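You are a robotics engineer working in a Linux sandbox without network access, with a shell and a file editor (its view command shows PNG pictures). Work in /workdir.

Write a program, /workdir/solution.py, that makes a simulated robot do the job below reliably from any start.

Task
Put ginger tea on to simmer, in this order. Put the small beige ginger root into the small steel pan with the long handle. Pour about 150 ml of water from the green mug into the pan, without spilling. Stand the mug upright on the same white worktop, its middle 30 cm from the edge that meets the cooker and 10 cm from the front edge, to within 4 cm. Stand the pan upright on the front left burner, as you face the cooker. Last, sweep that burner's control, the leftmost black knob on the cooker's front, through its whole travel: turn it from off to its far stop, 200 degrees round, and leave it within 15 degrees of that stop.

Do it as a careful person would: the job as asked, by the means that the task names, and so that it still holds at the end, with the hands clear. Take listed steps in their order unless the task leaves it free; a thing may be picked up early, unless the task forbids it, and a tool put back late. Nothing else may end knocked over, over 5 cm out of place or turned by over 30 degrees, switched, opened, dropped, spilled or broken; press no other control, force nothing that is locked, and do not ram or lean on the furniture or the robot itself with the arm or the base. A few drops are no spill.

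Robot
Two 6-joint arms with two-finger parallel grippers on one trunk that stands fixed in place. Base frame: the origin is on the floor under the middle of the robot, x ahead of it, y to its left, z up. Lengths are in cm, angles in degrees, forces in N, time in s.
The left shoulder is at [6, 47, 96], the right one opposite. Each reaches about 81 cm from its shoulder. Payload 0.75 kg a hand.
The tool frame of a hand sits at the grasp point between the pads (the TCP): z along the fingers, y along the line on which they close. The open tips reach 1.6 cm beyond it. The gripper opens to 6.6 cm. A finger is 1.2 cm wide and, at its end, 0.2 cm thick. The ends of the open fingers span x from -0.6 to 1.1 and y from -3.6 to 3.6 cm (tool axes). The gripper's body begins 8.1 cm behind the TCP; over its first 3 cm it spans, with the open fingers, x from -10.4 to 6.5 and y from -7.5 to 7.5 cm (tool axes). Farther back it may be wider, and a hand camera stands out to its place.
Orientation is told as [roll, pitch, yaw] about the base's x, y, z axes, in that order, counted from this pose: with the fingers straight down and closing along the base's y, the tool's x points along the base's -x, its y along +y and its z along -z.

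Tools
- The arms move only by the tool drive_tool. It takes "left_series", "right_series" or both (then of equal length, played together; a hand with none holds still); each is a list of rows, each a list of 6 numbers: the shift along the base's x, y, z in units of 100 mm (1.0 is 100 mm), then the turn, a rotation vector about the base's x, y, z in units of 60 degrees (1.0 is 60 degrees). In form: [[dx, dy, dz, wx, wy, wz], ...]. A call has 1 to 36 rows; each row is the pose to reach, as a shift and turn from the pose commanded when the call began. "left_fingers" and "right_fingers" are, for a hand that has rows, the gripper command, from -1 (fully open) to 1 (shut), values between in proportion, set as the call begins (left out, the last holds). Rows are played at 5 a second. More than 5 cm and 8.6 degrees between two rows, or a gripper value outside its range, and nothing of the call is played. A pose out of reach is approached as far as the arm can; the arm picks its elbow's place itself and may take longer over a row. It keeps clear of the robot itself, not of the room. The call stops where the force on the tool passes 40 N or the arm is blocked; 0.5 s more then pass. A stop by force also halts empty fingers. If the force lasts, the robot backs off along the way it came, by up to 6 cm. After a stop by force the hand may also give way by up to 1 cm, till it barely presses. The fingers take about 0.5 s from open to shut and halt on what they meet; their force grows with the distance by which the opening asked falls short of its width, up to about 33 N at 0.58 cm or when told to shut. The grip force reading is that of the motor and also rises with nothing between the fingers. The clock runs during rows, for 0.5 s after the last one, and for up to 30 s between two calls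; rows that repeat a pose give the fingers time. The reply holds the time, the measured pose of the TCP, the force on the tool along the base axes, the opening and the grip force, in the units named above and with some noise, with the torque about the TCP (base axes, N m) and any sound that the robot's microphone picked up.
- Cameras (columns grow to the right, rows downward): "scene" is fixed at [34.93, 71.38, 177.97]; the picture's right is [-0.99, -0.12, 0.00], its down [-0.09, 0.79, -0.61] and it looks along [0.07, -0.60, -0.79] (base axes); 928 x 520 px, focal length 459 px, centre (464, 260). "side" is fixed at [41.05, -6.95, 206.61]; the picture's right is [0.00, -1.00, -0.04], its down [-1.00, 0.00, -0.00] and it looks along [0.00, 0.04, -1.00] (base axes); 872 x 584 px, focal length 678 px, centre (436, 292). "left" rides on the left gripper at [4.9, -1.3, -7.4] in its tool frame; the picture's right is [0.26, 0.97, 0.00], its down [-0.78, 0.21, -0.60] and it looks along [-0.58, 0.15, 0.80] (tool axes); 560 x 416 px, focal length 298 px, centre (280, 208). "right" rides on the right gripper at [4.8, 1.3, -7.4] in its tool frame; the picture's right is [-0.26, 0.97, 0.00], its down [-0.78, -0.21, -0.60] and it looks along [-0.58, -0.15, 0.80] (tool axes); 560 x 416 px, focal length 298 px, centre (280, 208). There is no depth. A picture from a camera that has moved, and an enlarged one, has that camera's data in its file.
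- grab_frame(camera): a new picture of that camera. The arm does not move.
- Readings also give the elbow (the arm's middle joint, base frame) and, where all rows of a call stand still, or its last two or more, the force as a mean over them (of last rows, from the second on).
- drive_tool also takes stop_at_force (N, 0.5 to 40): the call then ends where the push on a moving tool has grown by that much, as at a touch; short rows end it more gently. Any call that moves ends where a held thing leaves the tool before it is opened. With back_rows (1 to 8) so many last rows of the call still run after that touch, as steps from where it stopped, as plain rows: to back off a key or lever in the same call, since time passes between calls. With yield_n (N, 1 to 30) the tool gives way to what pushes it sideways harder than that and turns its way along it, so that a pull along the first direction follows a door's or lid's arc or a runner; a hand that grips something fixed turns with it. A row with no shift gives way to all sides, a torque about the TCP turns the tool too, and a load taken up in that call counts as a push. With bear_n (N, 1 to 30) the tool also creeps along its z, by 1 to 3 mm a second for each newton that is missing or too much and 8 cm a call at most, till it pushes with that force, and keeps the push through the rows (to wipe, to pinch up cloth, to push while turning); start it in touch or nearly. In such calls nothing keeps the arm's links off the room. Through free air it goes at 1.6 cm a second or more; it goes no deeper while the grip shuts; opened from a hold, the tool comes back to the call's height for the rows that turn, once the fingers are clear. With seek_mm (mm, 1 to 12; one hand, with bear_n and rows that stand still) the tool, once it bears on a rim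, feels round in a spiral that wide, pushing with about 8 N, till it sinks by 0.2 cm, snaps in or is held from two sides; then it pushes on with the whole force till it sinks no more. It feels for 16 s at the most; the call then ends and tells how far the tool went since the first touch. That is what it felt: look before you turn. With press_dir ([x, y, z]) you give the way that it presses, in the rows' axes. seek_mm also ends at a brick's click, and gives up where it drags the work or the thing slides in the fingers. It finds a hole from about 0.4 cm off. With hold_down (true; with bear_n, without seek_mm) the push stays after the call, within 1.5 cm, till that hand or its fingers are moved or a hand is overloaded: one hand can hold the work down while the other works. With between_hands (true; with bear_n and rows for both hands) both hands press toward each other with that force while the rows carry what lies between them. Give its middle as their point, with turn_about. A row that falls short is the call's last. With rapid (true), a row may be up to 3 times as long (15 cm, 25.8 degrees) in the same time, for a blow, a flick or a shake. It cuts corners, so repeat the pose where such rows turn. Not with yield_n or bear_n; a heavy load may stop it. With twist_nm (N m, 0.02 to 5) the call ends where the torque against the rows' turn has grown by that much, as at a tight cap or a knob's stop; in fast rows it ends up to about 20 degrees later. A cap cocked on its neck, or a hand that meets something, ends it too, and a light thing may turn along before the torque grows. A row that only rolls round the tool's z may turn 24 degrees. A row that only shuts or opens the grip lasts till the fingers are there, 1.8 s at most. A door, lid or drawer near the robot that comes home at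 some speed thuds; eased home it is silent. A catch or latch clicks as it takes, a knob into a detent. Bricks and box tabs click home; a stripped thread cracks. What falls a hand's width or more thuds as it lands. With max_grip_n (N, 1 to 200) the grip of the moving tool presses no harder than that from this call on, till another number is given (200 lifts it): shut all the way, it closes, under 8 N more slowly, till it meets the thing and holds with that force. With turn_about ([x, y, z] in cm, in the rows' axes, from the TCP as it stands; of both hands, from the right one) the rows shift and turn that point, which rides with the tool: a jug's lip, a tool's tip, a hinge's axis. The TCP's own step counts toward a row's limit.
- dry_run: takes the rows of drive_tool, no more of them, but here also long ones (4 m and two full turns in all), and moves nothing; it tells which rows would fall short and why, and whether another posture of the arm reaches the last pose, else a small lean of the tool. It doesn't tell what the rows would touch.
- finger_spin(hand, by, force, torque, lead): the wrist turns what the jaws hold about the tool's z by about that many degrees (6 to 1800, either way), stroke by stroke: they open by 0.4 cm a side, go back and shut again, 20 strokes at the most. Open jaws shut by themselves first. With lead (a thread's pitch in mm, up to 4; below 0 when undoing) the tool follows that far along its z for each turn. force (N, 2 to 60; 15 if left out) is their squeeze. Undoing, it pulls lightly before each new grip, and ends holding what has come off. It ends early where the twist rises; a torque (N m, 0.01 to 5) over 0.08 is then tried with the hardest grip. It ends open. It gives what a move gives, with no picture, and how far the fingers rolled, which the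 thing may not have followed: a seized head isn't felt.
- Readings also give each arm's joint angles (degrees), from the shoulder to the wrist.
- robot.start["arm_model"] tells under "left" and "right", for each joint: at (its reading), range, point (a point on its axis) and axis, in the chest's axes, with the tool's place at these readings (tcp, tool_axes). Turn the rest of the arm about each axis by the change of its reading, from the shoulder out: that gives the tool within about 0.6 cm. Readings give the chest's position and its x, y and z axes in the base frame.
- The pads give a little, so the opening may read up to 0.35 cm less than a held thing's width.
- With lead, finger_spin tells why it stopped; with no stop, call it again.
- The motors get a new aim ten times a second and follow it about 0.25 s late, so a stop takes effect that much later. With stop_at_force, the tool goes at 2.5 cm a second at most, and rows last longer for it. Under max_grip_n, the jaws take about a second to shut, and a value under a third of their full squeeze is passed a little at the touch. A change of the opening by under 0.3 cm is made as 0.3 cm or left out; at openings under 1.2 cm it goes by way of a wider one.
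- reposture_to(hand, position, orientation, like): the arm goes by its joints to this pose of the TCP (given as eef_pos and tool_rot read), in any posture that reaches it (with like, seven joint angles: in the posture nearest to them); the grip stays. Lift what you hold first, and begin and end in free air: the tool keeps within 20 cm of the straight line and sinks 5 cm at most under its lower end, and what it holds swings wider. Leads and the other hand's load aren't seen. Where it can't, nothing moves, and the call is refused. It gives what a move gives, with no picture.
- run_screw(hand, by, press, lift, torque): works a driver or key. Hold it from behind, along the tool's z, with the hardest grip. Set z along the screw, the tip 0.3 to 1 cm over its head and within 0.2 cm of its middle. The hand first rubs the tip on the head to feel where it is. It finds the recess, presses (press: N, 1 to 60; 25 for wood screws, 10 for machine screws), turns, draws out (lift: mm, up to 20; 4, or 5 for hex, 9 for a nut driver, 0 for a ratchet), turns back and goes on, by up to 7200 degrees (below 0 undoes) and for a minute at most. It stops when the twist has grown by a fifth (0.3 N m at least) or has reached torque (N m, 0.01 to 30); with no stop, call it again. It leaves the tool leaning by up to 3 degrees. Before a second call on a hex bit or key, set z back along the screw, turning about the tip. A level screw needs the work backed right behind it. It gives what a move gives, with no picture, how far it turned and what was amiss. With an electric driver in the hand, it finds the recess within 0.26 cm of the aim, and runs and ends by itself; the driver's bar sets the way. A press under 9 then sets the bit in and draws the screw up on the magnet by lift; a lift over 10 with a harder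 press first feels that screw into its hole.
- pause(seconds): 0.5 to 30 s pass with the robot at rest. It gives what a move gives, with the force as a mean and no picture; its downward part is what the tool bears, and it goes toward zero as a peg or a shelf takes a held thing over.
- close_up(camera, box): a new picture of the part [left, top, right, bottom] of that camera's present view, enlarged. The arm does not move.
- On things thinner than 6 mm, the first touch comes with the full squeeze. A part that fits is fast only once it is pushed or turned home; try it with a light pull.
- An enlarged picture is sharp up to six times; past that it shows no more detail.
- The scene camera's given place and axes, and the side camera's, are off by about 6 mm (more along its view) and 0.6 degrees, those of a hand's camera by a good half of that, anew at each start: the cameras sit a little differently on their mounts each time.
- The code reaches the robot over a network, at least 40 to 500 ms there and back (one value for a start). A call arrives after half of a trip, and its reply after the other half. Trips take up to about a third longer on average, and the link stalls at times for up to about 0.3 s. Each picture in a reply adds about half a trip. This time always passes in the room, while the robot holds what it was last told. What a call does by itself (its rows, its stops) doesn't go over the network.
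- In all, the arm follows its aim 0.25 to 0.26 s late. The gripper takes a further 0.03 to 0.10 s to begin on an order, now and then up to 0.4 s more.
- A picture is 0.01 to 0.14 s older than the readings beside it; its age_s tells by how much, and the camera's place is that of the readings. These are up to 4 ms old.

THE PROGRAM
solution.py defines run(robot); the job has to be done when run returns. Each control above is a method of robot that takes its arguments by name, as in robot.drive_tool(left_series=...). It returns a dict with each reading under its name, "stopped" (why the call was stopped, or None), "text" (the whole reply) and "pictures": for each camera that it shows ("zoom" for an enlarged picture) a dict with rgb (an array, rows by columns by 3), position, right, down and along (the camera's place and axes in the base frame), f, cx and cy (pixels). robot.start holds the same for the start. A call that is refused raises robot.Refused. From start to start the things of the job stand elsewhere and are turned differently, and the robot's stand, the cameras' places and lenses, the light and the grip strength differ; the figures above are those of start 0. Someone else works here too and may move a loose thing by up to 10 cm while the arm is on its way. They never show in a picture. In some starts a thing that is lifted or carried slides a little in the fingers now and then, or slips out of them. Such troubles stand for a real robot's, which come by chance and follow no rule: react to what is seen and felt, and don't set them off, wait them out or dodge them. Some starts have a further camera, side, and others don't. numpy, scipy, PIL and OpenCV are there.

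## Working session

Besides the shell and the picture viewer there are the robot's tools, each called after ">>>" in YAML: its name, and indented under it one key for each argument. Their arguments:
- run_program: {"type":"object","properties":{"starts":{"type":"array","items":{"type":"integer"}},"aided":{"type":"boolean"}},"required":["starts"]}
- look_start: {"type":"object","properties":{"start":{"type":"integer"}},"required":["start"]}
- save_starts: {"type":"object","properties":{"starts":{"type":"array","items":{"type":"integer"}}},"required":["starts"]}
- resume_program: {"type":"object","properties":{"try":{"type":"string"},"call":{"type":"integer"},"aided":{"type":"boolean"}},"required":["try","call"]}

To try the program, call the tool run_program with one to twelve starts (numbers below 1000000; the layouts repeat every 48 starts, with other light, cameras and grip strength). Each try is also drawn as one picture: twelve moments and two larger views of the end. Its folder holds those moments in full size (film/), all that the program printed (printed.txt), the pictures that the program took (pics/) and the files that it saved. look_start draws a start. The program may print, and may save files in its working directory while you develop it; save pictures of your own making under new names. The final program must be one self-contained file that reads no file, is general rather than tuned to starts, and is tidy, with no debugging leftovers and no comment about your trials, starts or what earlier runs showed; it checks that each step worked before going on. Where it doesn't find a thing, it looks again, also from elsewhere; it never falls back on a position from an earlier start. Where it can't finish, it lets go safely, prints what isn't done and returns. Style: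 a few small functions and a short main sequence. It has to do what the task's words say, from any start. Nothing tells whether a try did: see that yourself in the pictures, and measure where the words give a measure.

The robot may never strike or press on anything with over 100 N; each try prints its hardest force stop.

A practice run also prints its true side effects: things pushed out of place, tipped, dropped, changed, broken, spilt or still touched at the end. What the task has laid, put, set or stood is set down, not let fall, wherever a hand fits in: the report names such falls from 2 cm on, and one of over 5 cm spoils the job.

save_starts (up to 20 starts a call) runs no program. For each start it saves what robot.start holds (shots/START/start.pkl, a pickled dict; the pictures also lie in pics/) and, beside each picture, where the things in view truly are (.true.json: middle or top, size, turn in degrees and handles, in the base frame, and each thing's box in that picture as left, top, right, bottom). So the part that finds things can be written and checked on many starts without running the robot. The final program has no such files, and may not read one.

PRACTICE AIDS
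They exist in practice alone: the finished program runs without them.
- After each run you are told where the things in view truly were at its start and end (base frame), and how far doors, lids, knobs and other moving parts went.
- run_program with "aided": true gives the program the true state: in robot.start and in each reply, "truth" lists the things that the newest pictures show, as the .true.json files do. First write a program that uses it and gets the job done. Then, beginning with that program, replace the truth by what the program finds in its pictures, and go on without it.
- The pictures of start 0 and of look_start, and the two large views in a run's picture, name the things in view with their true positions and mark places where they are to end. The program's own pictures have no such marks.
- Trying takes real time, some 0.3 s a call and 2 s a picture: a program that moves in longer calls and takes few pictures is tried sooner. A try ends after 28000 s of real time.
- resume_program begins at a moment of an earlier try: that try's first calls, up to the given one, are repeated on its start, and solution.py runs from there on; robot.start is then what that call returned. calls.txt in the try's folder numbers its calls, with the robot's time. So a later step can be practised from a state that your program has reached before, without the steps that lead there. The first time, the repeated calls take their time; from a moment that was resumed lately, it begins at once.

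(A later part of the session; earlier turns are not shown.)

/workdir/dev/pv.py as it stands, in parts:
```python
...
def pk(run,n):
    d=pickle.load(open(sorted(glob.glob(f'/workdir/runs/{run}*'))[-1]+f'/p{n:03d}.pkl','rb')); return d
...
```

```bash
cd /workdir
for s in 8 6; do echo == $s; cat runs/102_start$s/log.txt | cut -c1-170 | head -42; done; ls runs/102_start8/*.pkl | head -30 | tr '\n' ' '
```

```text
== 8
corner [(array([41.01, -8.52]), 0.65), (array([41.29, -8.92]), 0.96)] [ 4.91 -0.35 -0.37]
locate [('ginger', array([43.28, -2.89, 91.4 , 65.24]), 0.55), ('mug', array([ 49.47,  12.02,  91.4 , 143.57]), 0.25), ('pan', array([  66.01,    7.81,   91.4 , -124.74])
locate [('mug', array([ 49.97,  12.43,  91.4 , 149.52]), 0.42)]
inspect ginger [43.75 -3.44 91.03 62.13] 0.65 [ 4.7  -0.22 -1.19]
near [43.3  -3.46 90.33 63.08] 0.66 [ 0.51 -4.4  -2.43] opening 4.8
at ginger [ 0.01  0.08 -0.19] [-16.3  20.8  -4.2] [-0.4   0.21 -0.89]
touched [ 0.11  0.02 -0.22] [ 11.5 -12.7  13.7]
gripped [ 0.13 -0.05 -0.28] 2.45
Setback: the ginger isn't between the fingers
locate [('mug', array([ 49.51,  12.16,  91.4 , 150.44]), 0.22), ('pan', array([  66.  ,    7.88,   91.4 , -124.74]), 0.57)]
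locate [('mug', array([ 49.65,  12.39,  91.4 , 149.53]), 0.44)]
inspect pan [  66.48    7.7    91.74 -124.74] 0.62 [ 3.71 -0.72 -1.32]
ginger area 0.19850326166393592
locate [('ginger', array([45.3 , -0.68, 91.4 , 63.23]), 0.49)]
inspect ginger [45.91 -1.04 90.89 59.76] 0.65 [ 4.95 -0.47 -0.67]
near [45.69 -1.47 90.31 59.06] 0.62 [ 2.14 -3.02 -3.03] opening 5.482352941176471
at ginger [-0.08  0.03  0.3 ] [-13.1  17.4   1.4] [-0.4   0.21 -0.89]
touched [-0.01 -0.2   0.18] [ 5.8 -5.2 13.6]
gripped [-0.06 -0.43 -0.  ] 2.24
lifted [1.97 1.99 2.99]
STOP stopped in row 7 (left hand): the held thing left the tool; the commanded p
Setback: the ginger isn't between the fingers
locate [('mug', array([ 49.44,  12.02,  91.4 , 153.13]), 0.23), ('pan', array([  65.98,    7.75,   91.4 , -124.77]), 0.58)]
locate [('mug', array([ 49.89,  12.32,  91.4 , 149.52]), 0.43)]
inspect pan [  66.4     7.55   91.67 -124.77] 0.67 [ 3.95 -0.64 -1.26]
ginger area 0.5403828644384501
locate [('ginger', array([ 67.99,  -4.13,  91.4 , 170.08]), 0.28)]
locate [('ginger', array([51.72,  3.01, 91.4 ,  7.7 ]), 0.65)]
inspect ginger [51.94  2.38 91.3   5.6 ] 0.5 [ 4.88 -0.29 -0.87]
near [52.25  1.8  91.71  7.64] 0.47 [ 1.14  1.43 -1.14] opening 4.8
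at ginger [0.3  0.08 0.91] [  6.8 -12.1  26.2] [-0.69 -0.21 -0.69]
touched [0.22 0.25 0.71] [-10.8  19.    8.8]
gripped [-0.15  0.04  0.01] 1.77
lifted [-0.69 -0.97  7.75]
inspect pan [  66.73    6.71   91.72 -124.77] 0.57 [ 3.27  0.96 -2.7 ]
release [0.   0.   6.87] [0.02 0.01 0.46] dip 35
inspect pan [  67.07    6.88   91.79 -124.77] 0.6 [ 3.43 -0.76 -2.56]
ginger area 1.168549510498036
Setback: the ginger doesn't show in the pan
locate [('mug', array([ 51.7 ,  11.07,  91.4 , -14.  ]), 0.14), ('pan', array([66.67,  7.21, 91.4 , -3.83]), 0.39)]
locate [('mug', array([  53.65,   11.42,   91.4 , -171.48]), 0.2), ('pan', array([  67.28,    7.54,   91.4 , -128.39]), 0.61)]
locate [('mug', array([ 53.93,   9.14,  91.4 , 166.9 ]), 0.23)]
== 6
corner [(array([ 31.4 , -18.18]), 0.93), (array([ 31.14, -18.09]), 0.93)] [-4.36 -1.54  1.44]
locate [('ginger', array([34.65, -9.53, 91.4 , 92.4 ]), 0.48), ('mug', array([ 40.05,   2.42,  91.4 , 148.84]), 0.38), ('pan', array([  56.53,   -1.68,   91.4 , -124.95])
inspect ginger [34.69 -9.65 91.19 90.84] 0.67 [-4.58 -1.18  1.39]
near [34.84 -9.45 91.21 90.75] 0.65 [-4.38  0.22  2.71] opening 4.8
at ginger [ 0.12 -0.19  0.1 ] [ 11.  -23.6  13.4] [-0.4   0.21 -0.89]
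touched [-0.09 -0.16 -0.05] [ 4.7 -9.8  8. ]
gripped [-0.22 -0.17 -0.13] 2.45
Setback: the ginger isn't between the fingers
locate [('mug', array([ 40.08,   2.53,  91.4 , 148.76]), 0.39), ('pan', array([  56.54,   -1.57,   91.4 , -124.96]), 0.63)]
inspect pan [  56.31   -1.53   91.67 -124.96] 0.65 [-3.76 -1.14  2.84]
ginger area 0.2859600832370685
locate [('ginger', array([36.33, -6.82, 91.4 , 78.41]), 0.49)]
inspect ginger [36.47 -7.62 90.76 81.1 ] 0.59 [-4.59 -1.43  1.19]
Setback: the ginger is out of reach, or too close behind something
locate [('mug', array([ 40.09,   2.54,  91.4 , 148.94]), 0.38), ('pan', array([  56.55,   -1.54,   91.4 , -124.91]), 0.63)]
inspect ginger [36.51 -7.64 90.69 80.62] 0.62 [-4.46 -1.15  1.82]
near [36.67 -7.39 90.79 80.55] 0.59 [-4.17 -0.41  2.8 ] opening 5.011764705882353
at ginger [ 0.04 -0.16  0.44] [  8.5 -15.9  13.4] [-0.4   0.21 -0.89]
touched [-0.27 -0.2   0.33] [-9.6 15.1 -0.8]
gripped [-0.05 -0.17  0.33] 2.33
lifted [0.45 1.9  3.34]
inspect pan [  56.36   -1.44   91.49 -124.91] 0.53 [-3.1  -2.61  2.6 ]
release [0.   0.   5.03] [ 0.08 -0.08  0.54] dip 47
inspect pan [  56.2    -1.32   91.66 -124.91] 0.64 [-4.31 -1.59  2.02]
ginger area 5.620444553357665
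runs/102_start8/p003.pkl runs/102_start8/p004.pkl runs/102_start8/p007.pkl runs/102_start8/p010.pkl runs/102_start8/p011.pkl runs/102_start8/p012.pkl runs/102_start8/p013.pkl runs/102_start8/p016.pkl runs/102_start8/p019.pkl runs/102_start8/p036.pkl runs/102_start8/p037.pkl runs/102_start8/p038.pkl runs/102_start8/p039.pkl runs/102_start8/p042.pkl runs/102_start8/p045.pkl runs/102_start8/p046.pkl runs/102_start8/p049.pkl runs/102_start8/p053.pkl runs/102_start8/p064.pkl runs/102_start8/p065.pkl runs/102_start8/p066.pkl runs/102_start8/p067.pkl runs/102_start8/p070.pkl runs/102_start8/p073.pkl runs/102_start8/p074.pkl runs/102_start8/p075.pkl runs/102_start8/p076.pkl runs/102_start8/p079.pkl runs/102_start8/p086.pkl runs/102_start8/p102.pkl 
```

View /workdir/runs/102_start8/film.png

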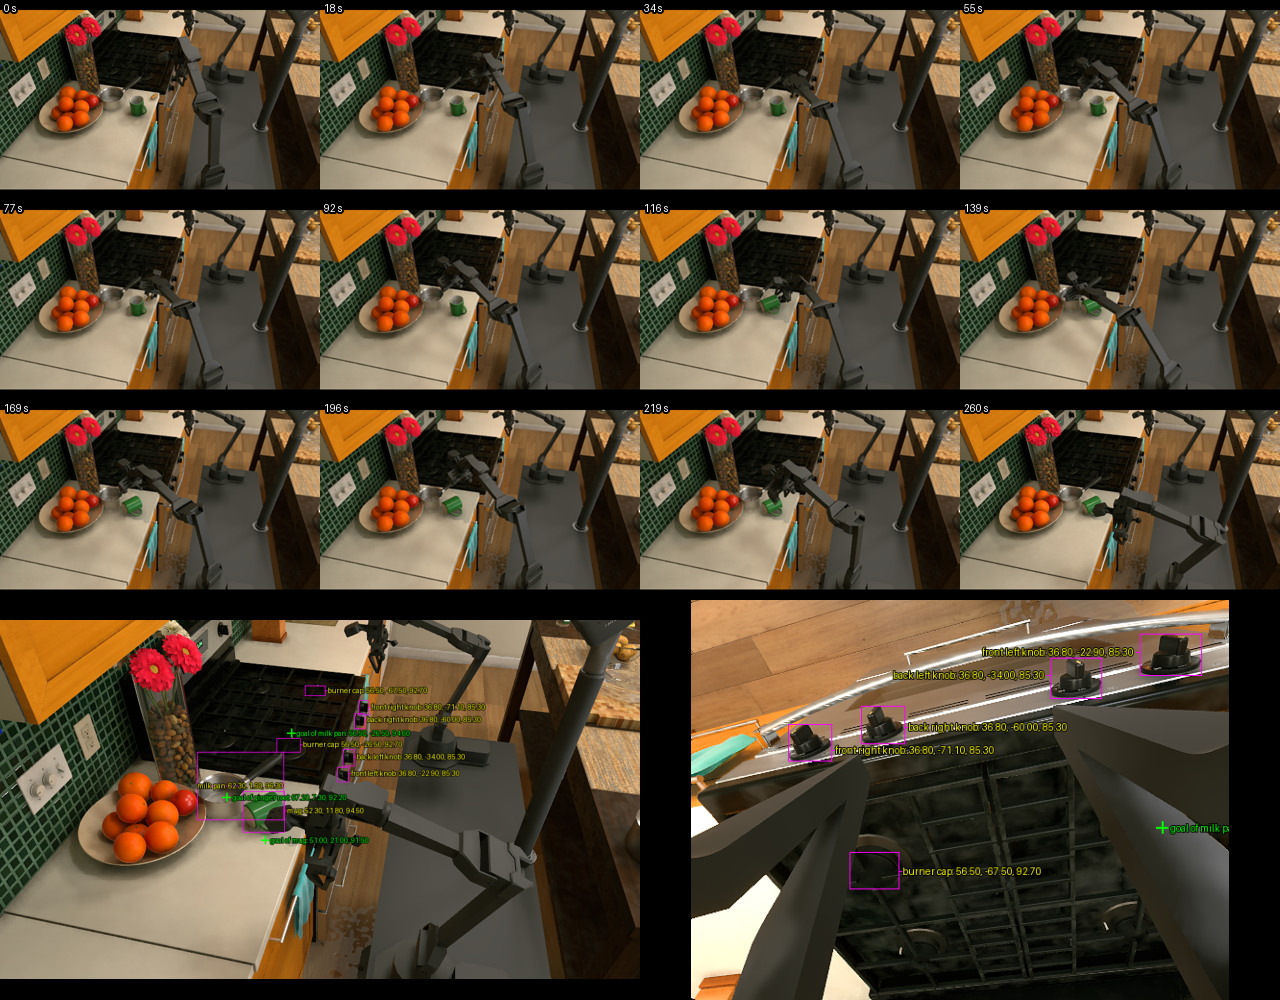

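```bash
cd /workdir && ls src && wc -l src/* && cat src/g_ginger.py
```

```text
a_geom.py
b_view.py
c_models.py
d_arm.py
e_find.py
f_kitchen.py
g_ginger.py
h_mug.py
i_pan.py
k_knob.py
z_main.py
   91 src/a_geom.py
  252 src/b_view.py
  144 src/c_models.py
  278 src/d_arm.py
   38 src/e_find.py
  105 src/f_kitchen.py
  109 src/g_ginger.py
  223 src/h_mug.py
  134 src/i_pan.py
   66 src/k_knob.py
   42 src/z_main.py
 1482 total


# ---------------------------------------------------------------- the ginger

def ginger_grip(ginger, axes):
    """The tool's place with the fingertips beside the root, a little past its middle, just short of the worktop."""
    tips = ginger[:3] + 1.4 * heading(bearing(-axes[:, 0])) + (0.45 + 2.3 * abs(axes[2, 1]) - 0.6 * axes[2, 0]) * Z
    return tips - 1.6 * axes[:, 2] * [0.5, 0.5, 1]


def ginger_approach(side, ginger, obstacles):
    """Tool axes that come at the root steeply and lengthwise, as far as reach and room allow, with their opening."""
    toward = bearing(ginger[:3] - SHOULDERS[side])
    along = toward + (ginger[3] - toward + 90) % 180 - 90
    options = []
    for askew, dip, bank in product(range(-40, 41, 8), range(45, 95, 7), (-12, 0, 12)):
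        axes, opening = turn(heading(along + askew) * bank) @ aim(along + askew, dip), max(4.8, 3.6 + abs(askew) / 17)
        way = [ginger_grip(ginger, axes) - back * axes[:, 2] for back in (0, 4, 8)]
        if in_reach(side, way[0], axes):
            cloud = hand_cloud(opening) @ axes.T
            room = min(clearance(place + cloud, obstacles) for place in way)
            awkward = (askew / 30) ** 2 + abs(bank) / 40 + abs(dip - 78) / 80
            if room > 0.35:
                options.append((1.7 * np.log(room) - awkward, axes, opening))
    if not options:
        raise Setback("the ginger is out of reach, or too close behind something")
    return max(options, key=lambda option: option[0])[1:]


def inward_lift(hand, from_edge, obstacles):
    """The tool's pose that has the root up and in from the worktop's front edge, as far as reach and room allow."""
    start, cloud = (hand.place, hand.axes), hand_cloud(hand.opening)
    wrist = hand.place - (HAND_LENGTH + 5.5) * hand.axes[:, 2]
    wanted = np.clip(6.5 - from_edge, 0, max(FULL_STRETCH - norm(hand.span), 0) + 0.7)

    def merit(pose):
        room = min(clearance(place + cloud @ axes.T, obstacles) for place, axes in between(start, pose, 1.5, 4))
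        return room - abs(pose[0][0] - start[0][0] - wanted) / 3
    swung = (turn(-angle * Y) @ hand.axes for angle in range(16))
    return max(((drawn_in(hand.side, wrist + HAND_LENGTH * axes[:, 2], axes), axes) for axes in swung), key=merit)


def take_ginger(kitchen):
    hand, obstacles = kitchen.left, kitchen.obstacles(MUG, PAN)
    ginger, _ = kitchen.look_down(hand, GINGER, Z, 12, 80)
    axes, opening = ginger_approach(hand.side, ginger, obstacles)
    hand.move(ginger_grip(ginger, axes) - 10 * axes[:, 2], axes)
    hand.move(ginger_grip(ginger, axes) - 4 * axes[:, 2], axes, within=0.4)
    view = hand.look()
    ginger = search(view, ginger_model, ginger, grid((2, 2, 0), 0.3), [0], 0.4)
    ginger, score = fit([view], ginger_model, ginger, [2, 2, 1, 10, 0, 0], 0.6)
    print('near', ginger[:4], round(score, 2), turn_of(hand.skew), 'opening', opening)  #dbg
    if score < 0.35:
        raise Setback("the ginger isn't before the fingers")
    place = ginger_grip(ginger, axes)
    hand.move(place + 1.5 * Z, axes, speed=5, within=0.35, left_fingers=1 - opening / 3.3)
    hand.move(place, axes, speed=3, within=0.5)
    print('at ginger', hand.place - place, hand.reading('wrist_force'), axes[2])  #dbg
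    hand.fingers(opening - 1.4)
    hand.touch(-Z, 3, 3)
    print('touched', hand.place - place, hand.reading('wrist_force'))  #dbg
    hand.grasp(GINGER, ginger, 20)
    print('gripped', hand.place - place, hand.opening)  #dbg
    if hand.opening > opening - 1.5:
        hand.let_go(5 * Z)
        raise Setback("the fingers have caught more than the ginger")
    del kitchen.poses["ginger"]
    hand.move(*inward_lift(hand, ginger[0] - kitchen.corner[0], obstacles), speed=7)
    print('lifted', hand.place - place)  #dbg


def release_pose(hand, pan):
    """The tool's lowest pose over the pan's middle: the hand's camera stays above the rim, the root above the floor."""
    course = bearing(pan[:3] - SHOULDERS[hand.side])
    root = hand.hold[0] + GINGER_CLOUD @ hand.hold[1].T

    def lowest(dip):
        axes = aim(course, dip)
        return pan[:3] + max(PAN_HEIGHT + 0.2 - CAMERA_PLACE @ axes[2], 0.3 - (root @ axes[2]).min()) * Z, axes
    return first_in_reach(hand.side, map(lowest, range(68, 30, -1)))


def ginger_in_pan(kitchen):
    """Whether a patch much yellower than the steel shows in the pan's opening."""
    pan, view = kitchen.look_down(kitchen.left, BOWL, 3 * Z, 21, 70)
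    opening = np.zeros_like(view.hidden)
    cv2.fillConvexPoly(opening, view.project(placed(tube(6.3, PAN_HEIGHT, PAN_HEIGHT), pan)).astype(np.int32), 1)
    red, _, blue = cv2.GaussianBlur(view.rgb, (0, 0), 1)[(opening > 0) & (view.hidden == 0)].T
    yellow = (red - blue) / (red + 10)
    print('ginger area', (yellow > np.median(yellow) + 0.28).sum() / view.scale(pan[:3]) ** 2)  #dbg
    return (yellow > np.median(yellow) + 0.28).sum() > 3 * view.scale(pan[:3]) ** 2


def put_ginger(kitchen):
    hand = kitchen.left
    if "ginger" not in kitchen.poses:
        if ginger_in_pan(kitchen):
            return
        kitchen.locate(GINGER)
    take_ginger(kitchen)
    pan, _ = kitchen.look_down(hand, BOWL, 4 * Z, 19, 70, aside=0.75)
    place, axes = release_pose(hand, pan)
    hand.move(np.r_[place[:2], pan[2] + 14], axes, within=0.6)
    hand.move(place + 2.5 * Z, axes, speed=6, within=0.4)
    hand.move(place, axes, speed=3)
    print('release', place - pan[:3], hand.place - place, 'dip', round(angle_between(Z, axes[:, 2]) - 90))  #dbg
    hand.let_go(12 * Z)
    if not ginger_in_pan(kitchen):
        raise Setback("the ginger doesn't show in the pan")
```

```bash
cd /workdir && cat src/z_main.py && cat dev/mk.sh && ls runs/102_start8 && tail -40 runs/102_start8/log.txt && cat dev/pv.py
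```

```text
# ---------------------------------------------------------------- the job

def clear_hands(kitchen):
    for hand in (kitchen.left, kitchen.right):
        for _ in range(3):
            try:
                hand.withdraw()
                break
            except Exception as trouble:
                print(f"Setback: {trouble}")


def attempt(kitchen, step, things):
    """Tries a step a few times. Whatever goes wrong, the hands withdraw, and these things are sought anew."""
    for number in range(6):
        try:
            sought = list(filter(kitchen.on_worktop, things))
            if number and sought:
                kitchen.locate(*sought)
            step(kitchen)
            return True
        except Exception as trouble:
            print(f"Setback: {trouble}")
            if not isinstance(trouble, Setback): import traceback; builtins.print(traceback.format_exc()[-700:])  #dbg
            clear_hands(kitchen)
    return False


def run(robot):
    START.update(robot.start)  #dbg
    kitchen = Kitchen(robot)
    steps = [("finding the things", Kitchen.survey, ()),
             ("the ginger into the pan", put_ginger, (MUG, PAN)),
             ("the water into the pan and the mug to its place", add_water, (MUG, PAN)),
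             ("the pan onto the burner", put_pan, (PAN,)),
             ("the knob to its far stop", turn_knob, ())]
    while steps and attempt(kitchen, *steps[0][1:]):
        steps.pop(0)
    clear_hands(kitchen)
    print("Not done: " + "; ".join(step[0] for step in steps) if steps else "Done.")
#!/bin/bash
# mk.sh exp.py : src/[a-y]_*.py + dev/x.py + exp ; mk.sh dev : all + aids ; no argument: the final program
cd /workdir
if [ $# -eq 0 ]; then cat src/[a-z]_*.py | grep -v '#dbg$' > solution.py
elif [ "$1" = dev ]; then cat src/[a-z]_*.py dev/x.py > solution.py
else cat src/[a-y]_*.py dev/x.py "$@" > solution.py; fi
python3 -m py_compile solution.py && echo built
calls.txt
film
film.png
log.txt
p003.pkl
p004.pkl
p007.pkl
p010.pkl
p011.pkl
p012.pkl
p013.pkl
p016.pkl
p019.pkl
p036.pkl
p037.pkl
p038.pkl
p039.pkl
p042.pkl
p045.pkl
p046.pkl
p049.pkl
p053.pkl
p064.pkl
p065.pkl
p066.pkl
p067.pkl
p070.pkl
p073.pkl
p074.pkl
p075.pkl
p076.pkl
p079.pkl
p086.pkl
p102.pkl
p112.pkl
p115.pkl
p116.pkl
p117.pkl
p118.pkl
p121.pkl
p124.pkl
p127.pkl
p130.pkl
p133.pkl
p134.pkl
p135.pkl
p136.pkl
p139.pkl
p142.pkl
p145.pkl
p148.pkl
p149.pkl
p150.pkl
p151.pkl
p154.pkl
p157.pkl
p160.pkl
p163.pkl
p166.pkl
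p167.pkl
p168.pkl
p169.pkl
p172.pkl
p177.pkl
p180.pkl
p183.pkl
p184.pkl
p185.pkl
p186.pkl
p189.pkl
p192.pkl
p195.pkl
p198.pkl
p201.pkl
p202.pkl
p203.pkl
p204.pkl
p207.pkl
p210.pkl
p213.pkl
pics
printed.txt
solution.py
Setback: the ginger doesn't show in the pan
locate [('mug', array([ 51.7 ,  11.07,  91.4 , -14.  ]), 0.14), ('pan', array([66.67,  7.21, 91.4 , -3.83]), 0.39)]
locate [('mug', array([  53.65,   11.42,   91.4 , -171.48]), 0.2), ('pan', array([  67.28,    7.54,   91.4 , -128.39]), 0.61)]
locate [('mug', array([ 53.93,   9.14,  91.4 , 166.9 ]), 0.23)]
locate [('mug', array([56.57,  7.21, 91.4 , 93.15]), 0.12)]
locate [('mug', array([ 55.35,  10.51,  91.4 , 116.04]), 0.4)]
inspect pan [  66.98    6.94   91.75 -128.39] 0.66 [ 3.37 -0.04 -2.51]
ginger area 1.1622306702932939
locate [('ginger', array([ 66.62,  -4.19,  91.4 , 149.32]), 0.35)]
locate [('ginger', array([65.53,  9.92, 91.4 ,  7.21]), 0.27)]
locate [('ginger', array([ 67.76,  11.15,  91.4 , 126.83]), 0.34)]
locate [('ginger', array([68.45,  7.41, 91.4 , 97.07]), 0.32)]
locate [('ginger', array([66.85,  9.45, 91.4 ,  9.41]), 0.21)]
Setback: the ginger wasn't found
locate [('mug', array([51.6 , 11.17, 91.4 , 84.77]), 0.16), ('pan', array([66.57,  7.36, 91.4 , -3.54]), 0.36)]
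locate [('mug', array([  53.8 ,   11.51,   91.4 , -171.45]), 0.22), ('pan', array([  67.43,    7.7 ,   91.4 , -128.39]), 0.6)]
locate [('mug', array([54.11,  9.03, 91.4 , 97.93]), 0.21)]
locate [('mug', array([56.1 ,  7.51, 91.4 , 94.27]), 0.12)]
locate [('mug', array([ 55.63,  10.35,  91.4 , 115.74]), 0.37)]
inspect pan [  67.03    6.99   91.73 -128.39] 0.63 [ 3.36 -0.06 -2.51]
ginger area 1.3032985590723127
locate [('ginger', array([ 56.5 ,  12.66,  91.4 , 123.75]), 0.33)]
locate [('ginger', array([68.27, 13.38, 91.4 ,  5.88]), 0.37)]
locate [('ginger', array([ 67.67,  11.28,  91.4 , 126.14]), 0.34)]
locate [('ginger', array([67.17,  9.54, 91.4 ,  0.89]), 0.28)]
locate [('ginger', array([ 67.83,  11.58,  91.4 , 118.84]), 0.19)]
Setback: the ginger wasn't found
locate [('mug', array([51.7 , 11.19, 91.4 , 84.58]), 0.16), ('pan', array([66.65,  7.36, 91.4 , -3.53]), 0.37)]
locate [('mug', array([ 53.58,  11.33,  91.4 , 179.87]), 0.18), ('pan', array([  67.36,    7.85,   91.4 , -128.37]), 0.6)]
locate [('mug', array([ 54.07,   9.02,  91.4 , 100.97]), 0.2)]
locate [('mug', array([56.27,  7.16, 91.4 , 92.56]), 0.1)]
locate [('mug', array([ 55.59,  10.53,  91.4 , 117.08]), 0.39)]
inspect pan [  66.97    6.9    91.76 -128.37] 0.6 [ 3.55 -0.08 -2.41]
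ginger area 1.2907639664217563
locate [('ginger', array([ 56.45,  12.58,  91.4 , 123.83]), 0.35)]
locate [('ginger', array([ 65.66,  11.15,  91.4 , 158.91]), 0.28)]
locate [('ginger', array([ 67.15,  11.03,  91.4 , 135.55]), 0.28)]
locate [('ginger', array([68.28, -3.58, 91.4 , 88.89]), 0.31)]
locate [('ginger', array([66.71,  9.49, 91.4 ,  7.79]), 0.21)]
Setback: the ginger wasn't found
import sys; sys.path.insert(0,'/workdir/dev')
from common import *
import common
for f in sorted(glob.glob('/workdir/src/[a-y]_*.py')): exec(compile(open(f).read(),f,'exec'))
def draw(view,model,pose,im=None,col=(255,0,255),k=1,gamma=1):
    if im is None: im=cv2.resize((255*(view.rgb/255)**gamma).astype(np.uint8),None,fx=k,fy=k,interpolation=cv2.INTER_CUBIC)
    for e in placed_edges(view,model,pose):
        px=view.project(e.points)
        for p,s in zip(px,e.seen&view.shows(px)):
            if s: cv2.circle(im,tuple(np.round((p*k-0.5)*16).astype(int)),24,col,-1,cv2.LINE_AA,4)
    return im
def crop(im,view,P,r,k=1,size=None):
    u,v=view.project(np.asarray(P,float))*k; s=int(r*view.scale(np.asarray(P,float))*k)
    out=cv2.getRectSubPix(im,(2*s,2*s),(float(u),float(v)))
    return cv2.resize(out,(size,size),interpolation=cv2.INTER_AREA) if size else out
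def handview(d,h,doubt=3.0):
    v=View(d['pic']); p,R=tool(d,h); v.hide_fingers(p,R,d['state'][h+'_grip_width'])
    E=squaring_turn(v,doubt); v.rotate(E,p); return v,E,p,R
def truemug(t): return np.r_[np.array(t['centre'][:2])-1.9*az(t['yaw'])[:2],t['foot_top_z'][0],t['yaw'],0,0]
def truepan(t): return np.r_[np.array(t['handles'][0][:2])-16.0*az(t['yaw'])[:2],t['foot_top_z'][0],t['yaw'],0,0]
def pk(run,n):
    d=pickle.load(open(sorted(glob.glob(f'/workdir/runs/{run}*'))[-1]+f'/p{n:03d}.pkl','rb')); return d
def hv(d,h,skew=None,level=True):
    v=View(d['pic']); p,R=tool(d,h); v.hide_fingers(p,R,d['state'][h+'_grip_width'])
    sk=d['skew'] if skew is None else skew
    E=R@sk@R.T
    if level: E=squaring_turn(v,3.0)
    v.rotate(E,p); return v,R.T@E@R,p,R
def tr(d,name): return th(d['state']['truth'],name)
```

```bash
cd /workdir && cat > dev/t70.py <<'E'
from pv import *
ims=[]
for n in (130,133,145):
    d=pk('102_start8',n); ims.append(cv2.resize(d['pic']['rgb'],(560,416)))
cv2.imwrite('/workdir/dev/o70.png',np.hstack(ims)[:,:,::-1])
E
cd dev && python3 t70.py; grep -n "ginger area" -r ../runs/09[5-9]*/log.txt ../runs/10[0-2]*/log.txt | awk '{print $1, $NF}' | sort -k2 -n | head -70; cat ../src/f_kitchen.py ../src/e_find.py
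```

```text
../runs/102_start19/log.txt:15:ginger 0.0
../runs/102_start13/log.txt:11:ginger 0.01798030880916761
../runs/101_start41/log.txt:11:ginger 0.03999846146412158
../runs/101_start40/log.txt:11:ginger 0.04949910075569589
../runs/102_start41/log.txt:11:ginger 0.07503683678299163
../runs/101_start25/log.txt:11:ginger 0.1394141364910583
../runs/101_start44/log.txt:12:ginger 0.15348347583527405
../runs/102_start8/log.txt:13:ginger 0.19850326166393592
../runs/100_start33644/log.txt:21:ginger 0.20470552877082995
../runs/101_start9/log.txt:11:ginger 0.20820063642188696
../runs/100_start33644/log.txt:39:ginger 0.220632334289317
../runs/100_start33644/log.txt:48:ginger 0.24257471125514088
../runs/100_start33644/log.txt:12:ginger 0.26316170292253643
../runs/102_start6/log.txt:11:ginger 0.2859600832370685
../runs/101_start2/log.txt:22:ginger 0.3756498650096718
../runs/102_start30/log.txt:11:ginger 0.41269321301152895
../runs/100_start33644/log.txt:30:ginger 0.485015373736634
../runs/102_start8/log.txt:26:ginger 0.5403828644384501
../runs/102_start2/log.txt:11:ginger 0.543310895840428
../runs/101_start0/log.txt:11:ginger 0.5624134107931504
../runs/101_start8/log.txt:13:ginger 0.563279474440579
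../runs/101_start2/log.txt:12:ginger 0.6993906658161088
../runs/102_start22/log.txt:11:ginger 0.7246142517530592
../runs/102_start8/log.txt:46:ginger 1.1622306702932939
../runs/102_start8/log.txt:38:ginger 1.168549510498036
../runs/102_start8/log.txt:72:ginger 1.2907639664217563
../runs/102_start8/log.txt:59:ginger 1.3032985590723127
../runs/101_start2/log.txt:35:ginger 3.4429425376133174
../runs/101_start25/log.txt:22:ginger 4.433802551737736
../runs/102_start2/log.txt:22:ginger 5.3235475634899805
../runs/102_start6/log.txt:25:ginger 5.620444553357665
../runs/102_start41/log.txt:22:ginger 5.8080118640922755
../runs/101_start8/log.txt:29:ginger 6.395509341472819
../runs/101_start9/log.txt:22:ginger 6.664194787248622
../runs/100_start33612/log.txt:11:ginger 7.08958824345473
../runs/102_start30/log.txt:22:ginger 7.389906649052647
../runs/101_start0/log.txt:23:ginger 7.727159018446827
../runs/100_start33636/log.txt:11:ginger 8.801934718558032
../runs/102_start22/log.txt:22:ginger 9.067248284848969
../runs/102_start13/log.txt:22:ginger 9.6261638397812
../runs/095_start24027/log.txt:11:ginger 10.464012304927921
../runs/101_start44/log.txt:24:ginger 10.716880999208433
../runs/101_start40/log.txt:22:ginger 10.875576829973287
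../runs/102_start19/log.txt:27:ginger 11.028423717669332
../runs/101_start41/log.txt:23:ginger 11.570288397507142


class Kitchen:
    """The hands, the fixed cameras, where the things were last seen, and the worktop's corner at the cooker."""

    def __init__(self, robot):
        readings = dict(robot.start)
        self.left, self.right = Hand(robot, "left", readings), Hand(robot, "right", readings)
        self.cameras = [name for name in ("scene", "side") if name in robot.start["pictures"]]
        self.corner = self.burner = None
        self.poses = {}
        self.water_to_keep = None

    def fixed_views(self, place, radius):
        """Each fixed camera's enlarged picture of what lies round a place."""
        for camera in self.cameras:
            whole = View(self.left.call("grab_frame", camera=camera)["pictures"][camera])
            view = View(self.left.call("close_up", camera=camera, box=whole.box(place, radius))["pictures"]["zoom"])
            view.rotate(squaring_turn(whole, 0.5), view.eye)
            yield view

    def hand_views(self, places):
        """Pictures from the left hand, which looks at each of these places in turn."""
        for place in places:
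            self.left.hover(place, 26, 75)
            yield self.left.look()

    def find(self, view, thing, near, reach, near_by=False):
        """The pose of a thing on the worktop, within reach (x, y) of a pose, or None.

        The right hand sees the pan at a flat angle, where the arm's error in height matters much.
        """
        shifts = grid((*reach, 3 * (near_by and thing is PAN)), (1.15 * thing.margin, 1.15 * thing.margin, 1))
        x, y, _ = (near[:3] + shifts - self.corner).T
        shifts = shifts[(x > 0) & (y > 0) & (x < (37 if thing.name == "pan" else 27))]
        return find(view.without_cooker(self.corner) if thing is PAN else view, thing, near, shifts, near_by)

    def park(self):
        self.right.park()
        self.left.park()

    def survey(self):
        """Finds the worktop's corner, which counts once a near look shows it where another picture did."""
        self.park()
        ahead = np.array([48.0, 8, WORKTOP_Z])
        spots = [ahead + [-8, y, 0] for y in (-5, -17, 7)]
        for guess in map(find_corner, chain(self.fixed_views(ahead, 50), self.hand_views(spots))):
            if guess is not None:
                self.corner = find_corner(next(self.hand_views([guess + [4, 8, 0]])))
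                print('corner', [(p[:2], round(float(s), 2)) for n, p, s in LOG[-2:]], turn_of(self.left.skew))  #dbg
                if self.corner is not None and norm(self.corner - guess) < 4:
                    return self.locate(GINGER, MUG, PAN)
        raise Setback("the worktop's corner wasn't found")

    def locate(self, *things):
        """Seeks things all over the worktop, from one viewpoint after another."""
        self.park()
        middle = np.r_[self.corner + [18, 22, 0], 0]
        spots = [self.corner + [x, y, 0] for x, y in ((12, 20), (22, 12), (12, 35))]
        for view in chain(self.fixed_views(middle[:3], 30), self.hand_views(spots)):
            found = {thing.name: self.find(view, thing, middle, (18, 22)) for thing in things}
            print('locate', [(n, p[:4], round(float(s), 2)) for n, p, s in LOG[-len(things):]])  #dbg
            self.poses.update({name: pose for name, pose in found.items() if pose is not None})
            things = [thing for thing in things if found[thing.name] is None]
            if not things:
                return
        raise Setback(f"the {things[0].name} wasn't found")

    def on_worktop(self, thing):
        return self.poses[thing.name][1] > self.corner[1]

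    def inspect(self, hand, thing, go_and_look):
        """Takes a near look at a thing, following it if it has been moved. Gives its pose and the view."""
        for _ in range(LOOKS):
            expected = self.poses[thing.name]
            view = go_and_look(expected)
            seen = self.find(view, thing, expected, (11, 11), near_by=True)
            print('inspect', LOG[-1][0], LOG[-1][1][:4], round(LOG[-1][2], 2), turn_of(hand.skew))  #dbg
            if seen is None:
                if not hand.load:
                    self.locate(PAN if thing is BOWL else thing)
            elif norm(seen[:2] - expected[:2]) > 3:
                self.poses[thing.name] = np.r_[seen[:2], expected[2], seen[3:]]
            else:
                self.poses[thing.name] = seen
                return seen, view
        raise Setback(f"the {thing.name} doesn't show from near by")

    def look_down(self, hand, thing, spot, distance, dip, aside=0.12):
        """Inspects a thing from above, aiming at a spot given in its own frame, each time from farther off."""
        distances = iter(distance + 2 * np.arange(LOOKS))

        def go_and_look(pose):
            hand.hover(placed(spot, pose), next(distances), dip, aside)
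            return hand.hide_load(hand.look())
        return self.inspect(hand, thing, go_and_look)

    def overlook_pan(self):
        def go_and_look(pose):
            self.right.overlook(pose[:3] + 12 * Z, 34)
            return self.right.look()
        self.inspect(self.right, PAN, go_and_look)

    def obstacles(self, *things):
        return cKDTree(np.vstack([placed(thing.cloud, self.poses[thing.name]) for thing in things]))


# ---------------------------------------------------------------- finding things

# `body` is the part of `model` that is sought first, turned by each of `yaws`, to within `margin`.
Thing = namedtuple("Thing", "name body model cloud yaws margin sure least_width free_width")
MUG = Thing("mug", mug_body, mug_model, MUG_CLOUD, [0], 0.7, 0.33, 0.35, 2.3)
PAN = Thing("pan", pan_bowl, pan_model, PAN_CLOUD, [0], 0.3, 0.42, 1.0, 6.6)
BOWL = PAN._replace(model=pan_bowl, sure=0.38)
GINGER = Thing("ginger", ginger_model, ginger_model, GINGER_CLOUD, range(0, 180, 15), 0.6, 0.45, 1.0, 4.2)


def find(view, thing, near, shifts, near_by):
    """The pose of a thing that stands at one of these shifts from a pose, or None.

    From near by, its height is fitted too, and a fainter outline will do, the more so where it was expected.
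    """
    spots = candidates(view, thing.body, np.r_[near[:4], 0, 0], shifts, thing.yaws, thing.margin, 6)
    if thing.model is not thing.body:
        around = grid((1.8 * thing.margin,) * 2 + (0,), 0.6 * thing.margin + 0.1)
        spots = [search(view, thing.model, spot, around, range(0, 360, 5), 0.38) for spot in spots]

    def certainty(found):
        pose, score = found
        return score / thing.sure / (np.interp(norm(pose[:2] - near[:2]), (3.5, 6), (0.55, 0.75)) if near_by else 1)
    doubt = [2, 2, near_by, 15 * (thing is not BOWL), 0, 0]
    pose, score = max((fit([view], thing.model, spot, doubt, 0.6) for spot in spots), key=certainty)
    pose[3] = wrap(pose[3])
    LOG.append((thing.name, pose, score))  #dbg
    return pose if certainty((pose, score)) > 1 else None


def find_corner(view):
    pose = search(view, corner_model, np.r_[38, -5, WORKTOP_Z, 0, 0, 0], grid((20, 35, 0), 0.7), [0], 0.8)
    pose, score = fit([view], corner_model, pose, [2, 2, 0, 0, 0, 0])
    LOG.append(('corner', pose, score))  #dbg
    return pose[:3] if score > 0.5 else None
LOG = []  #dbg
```

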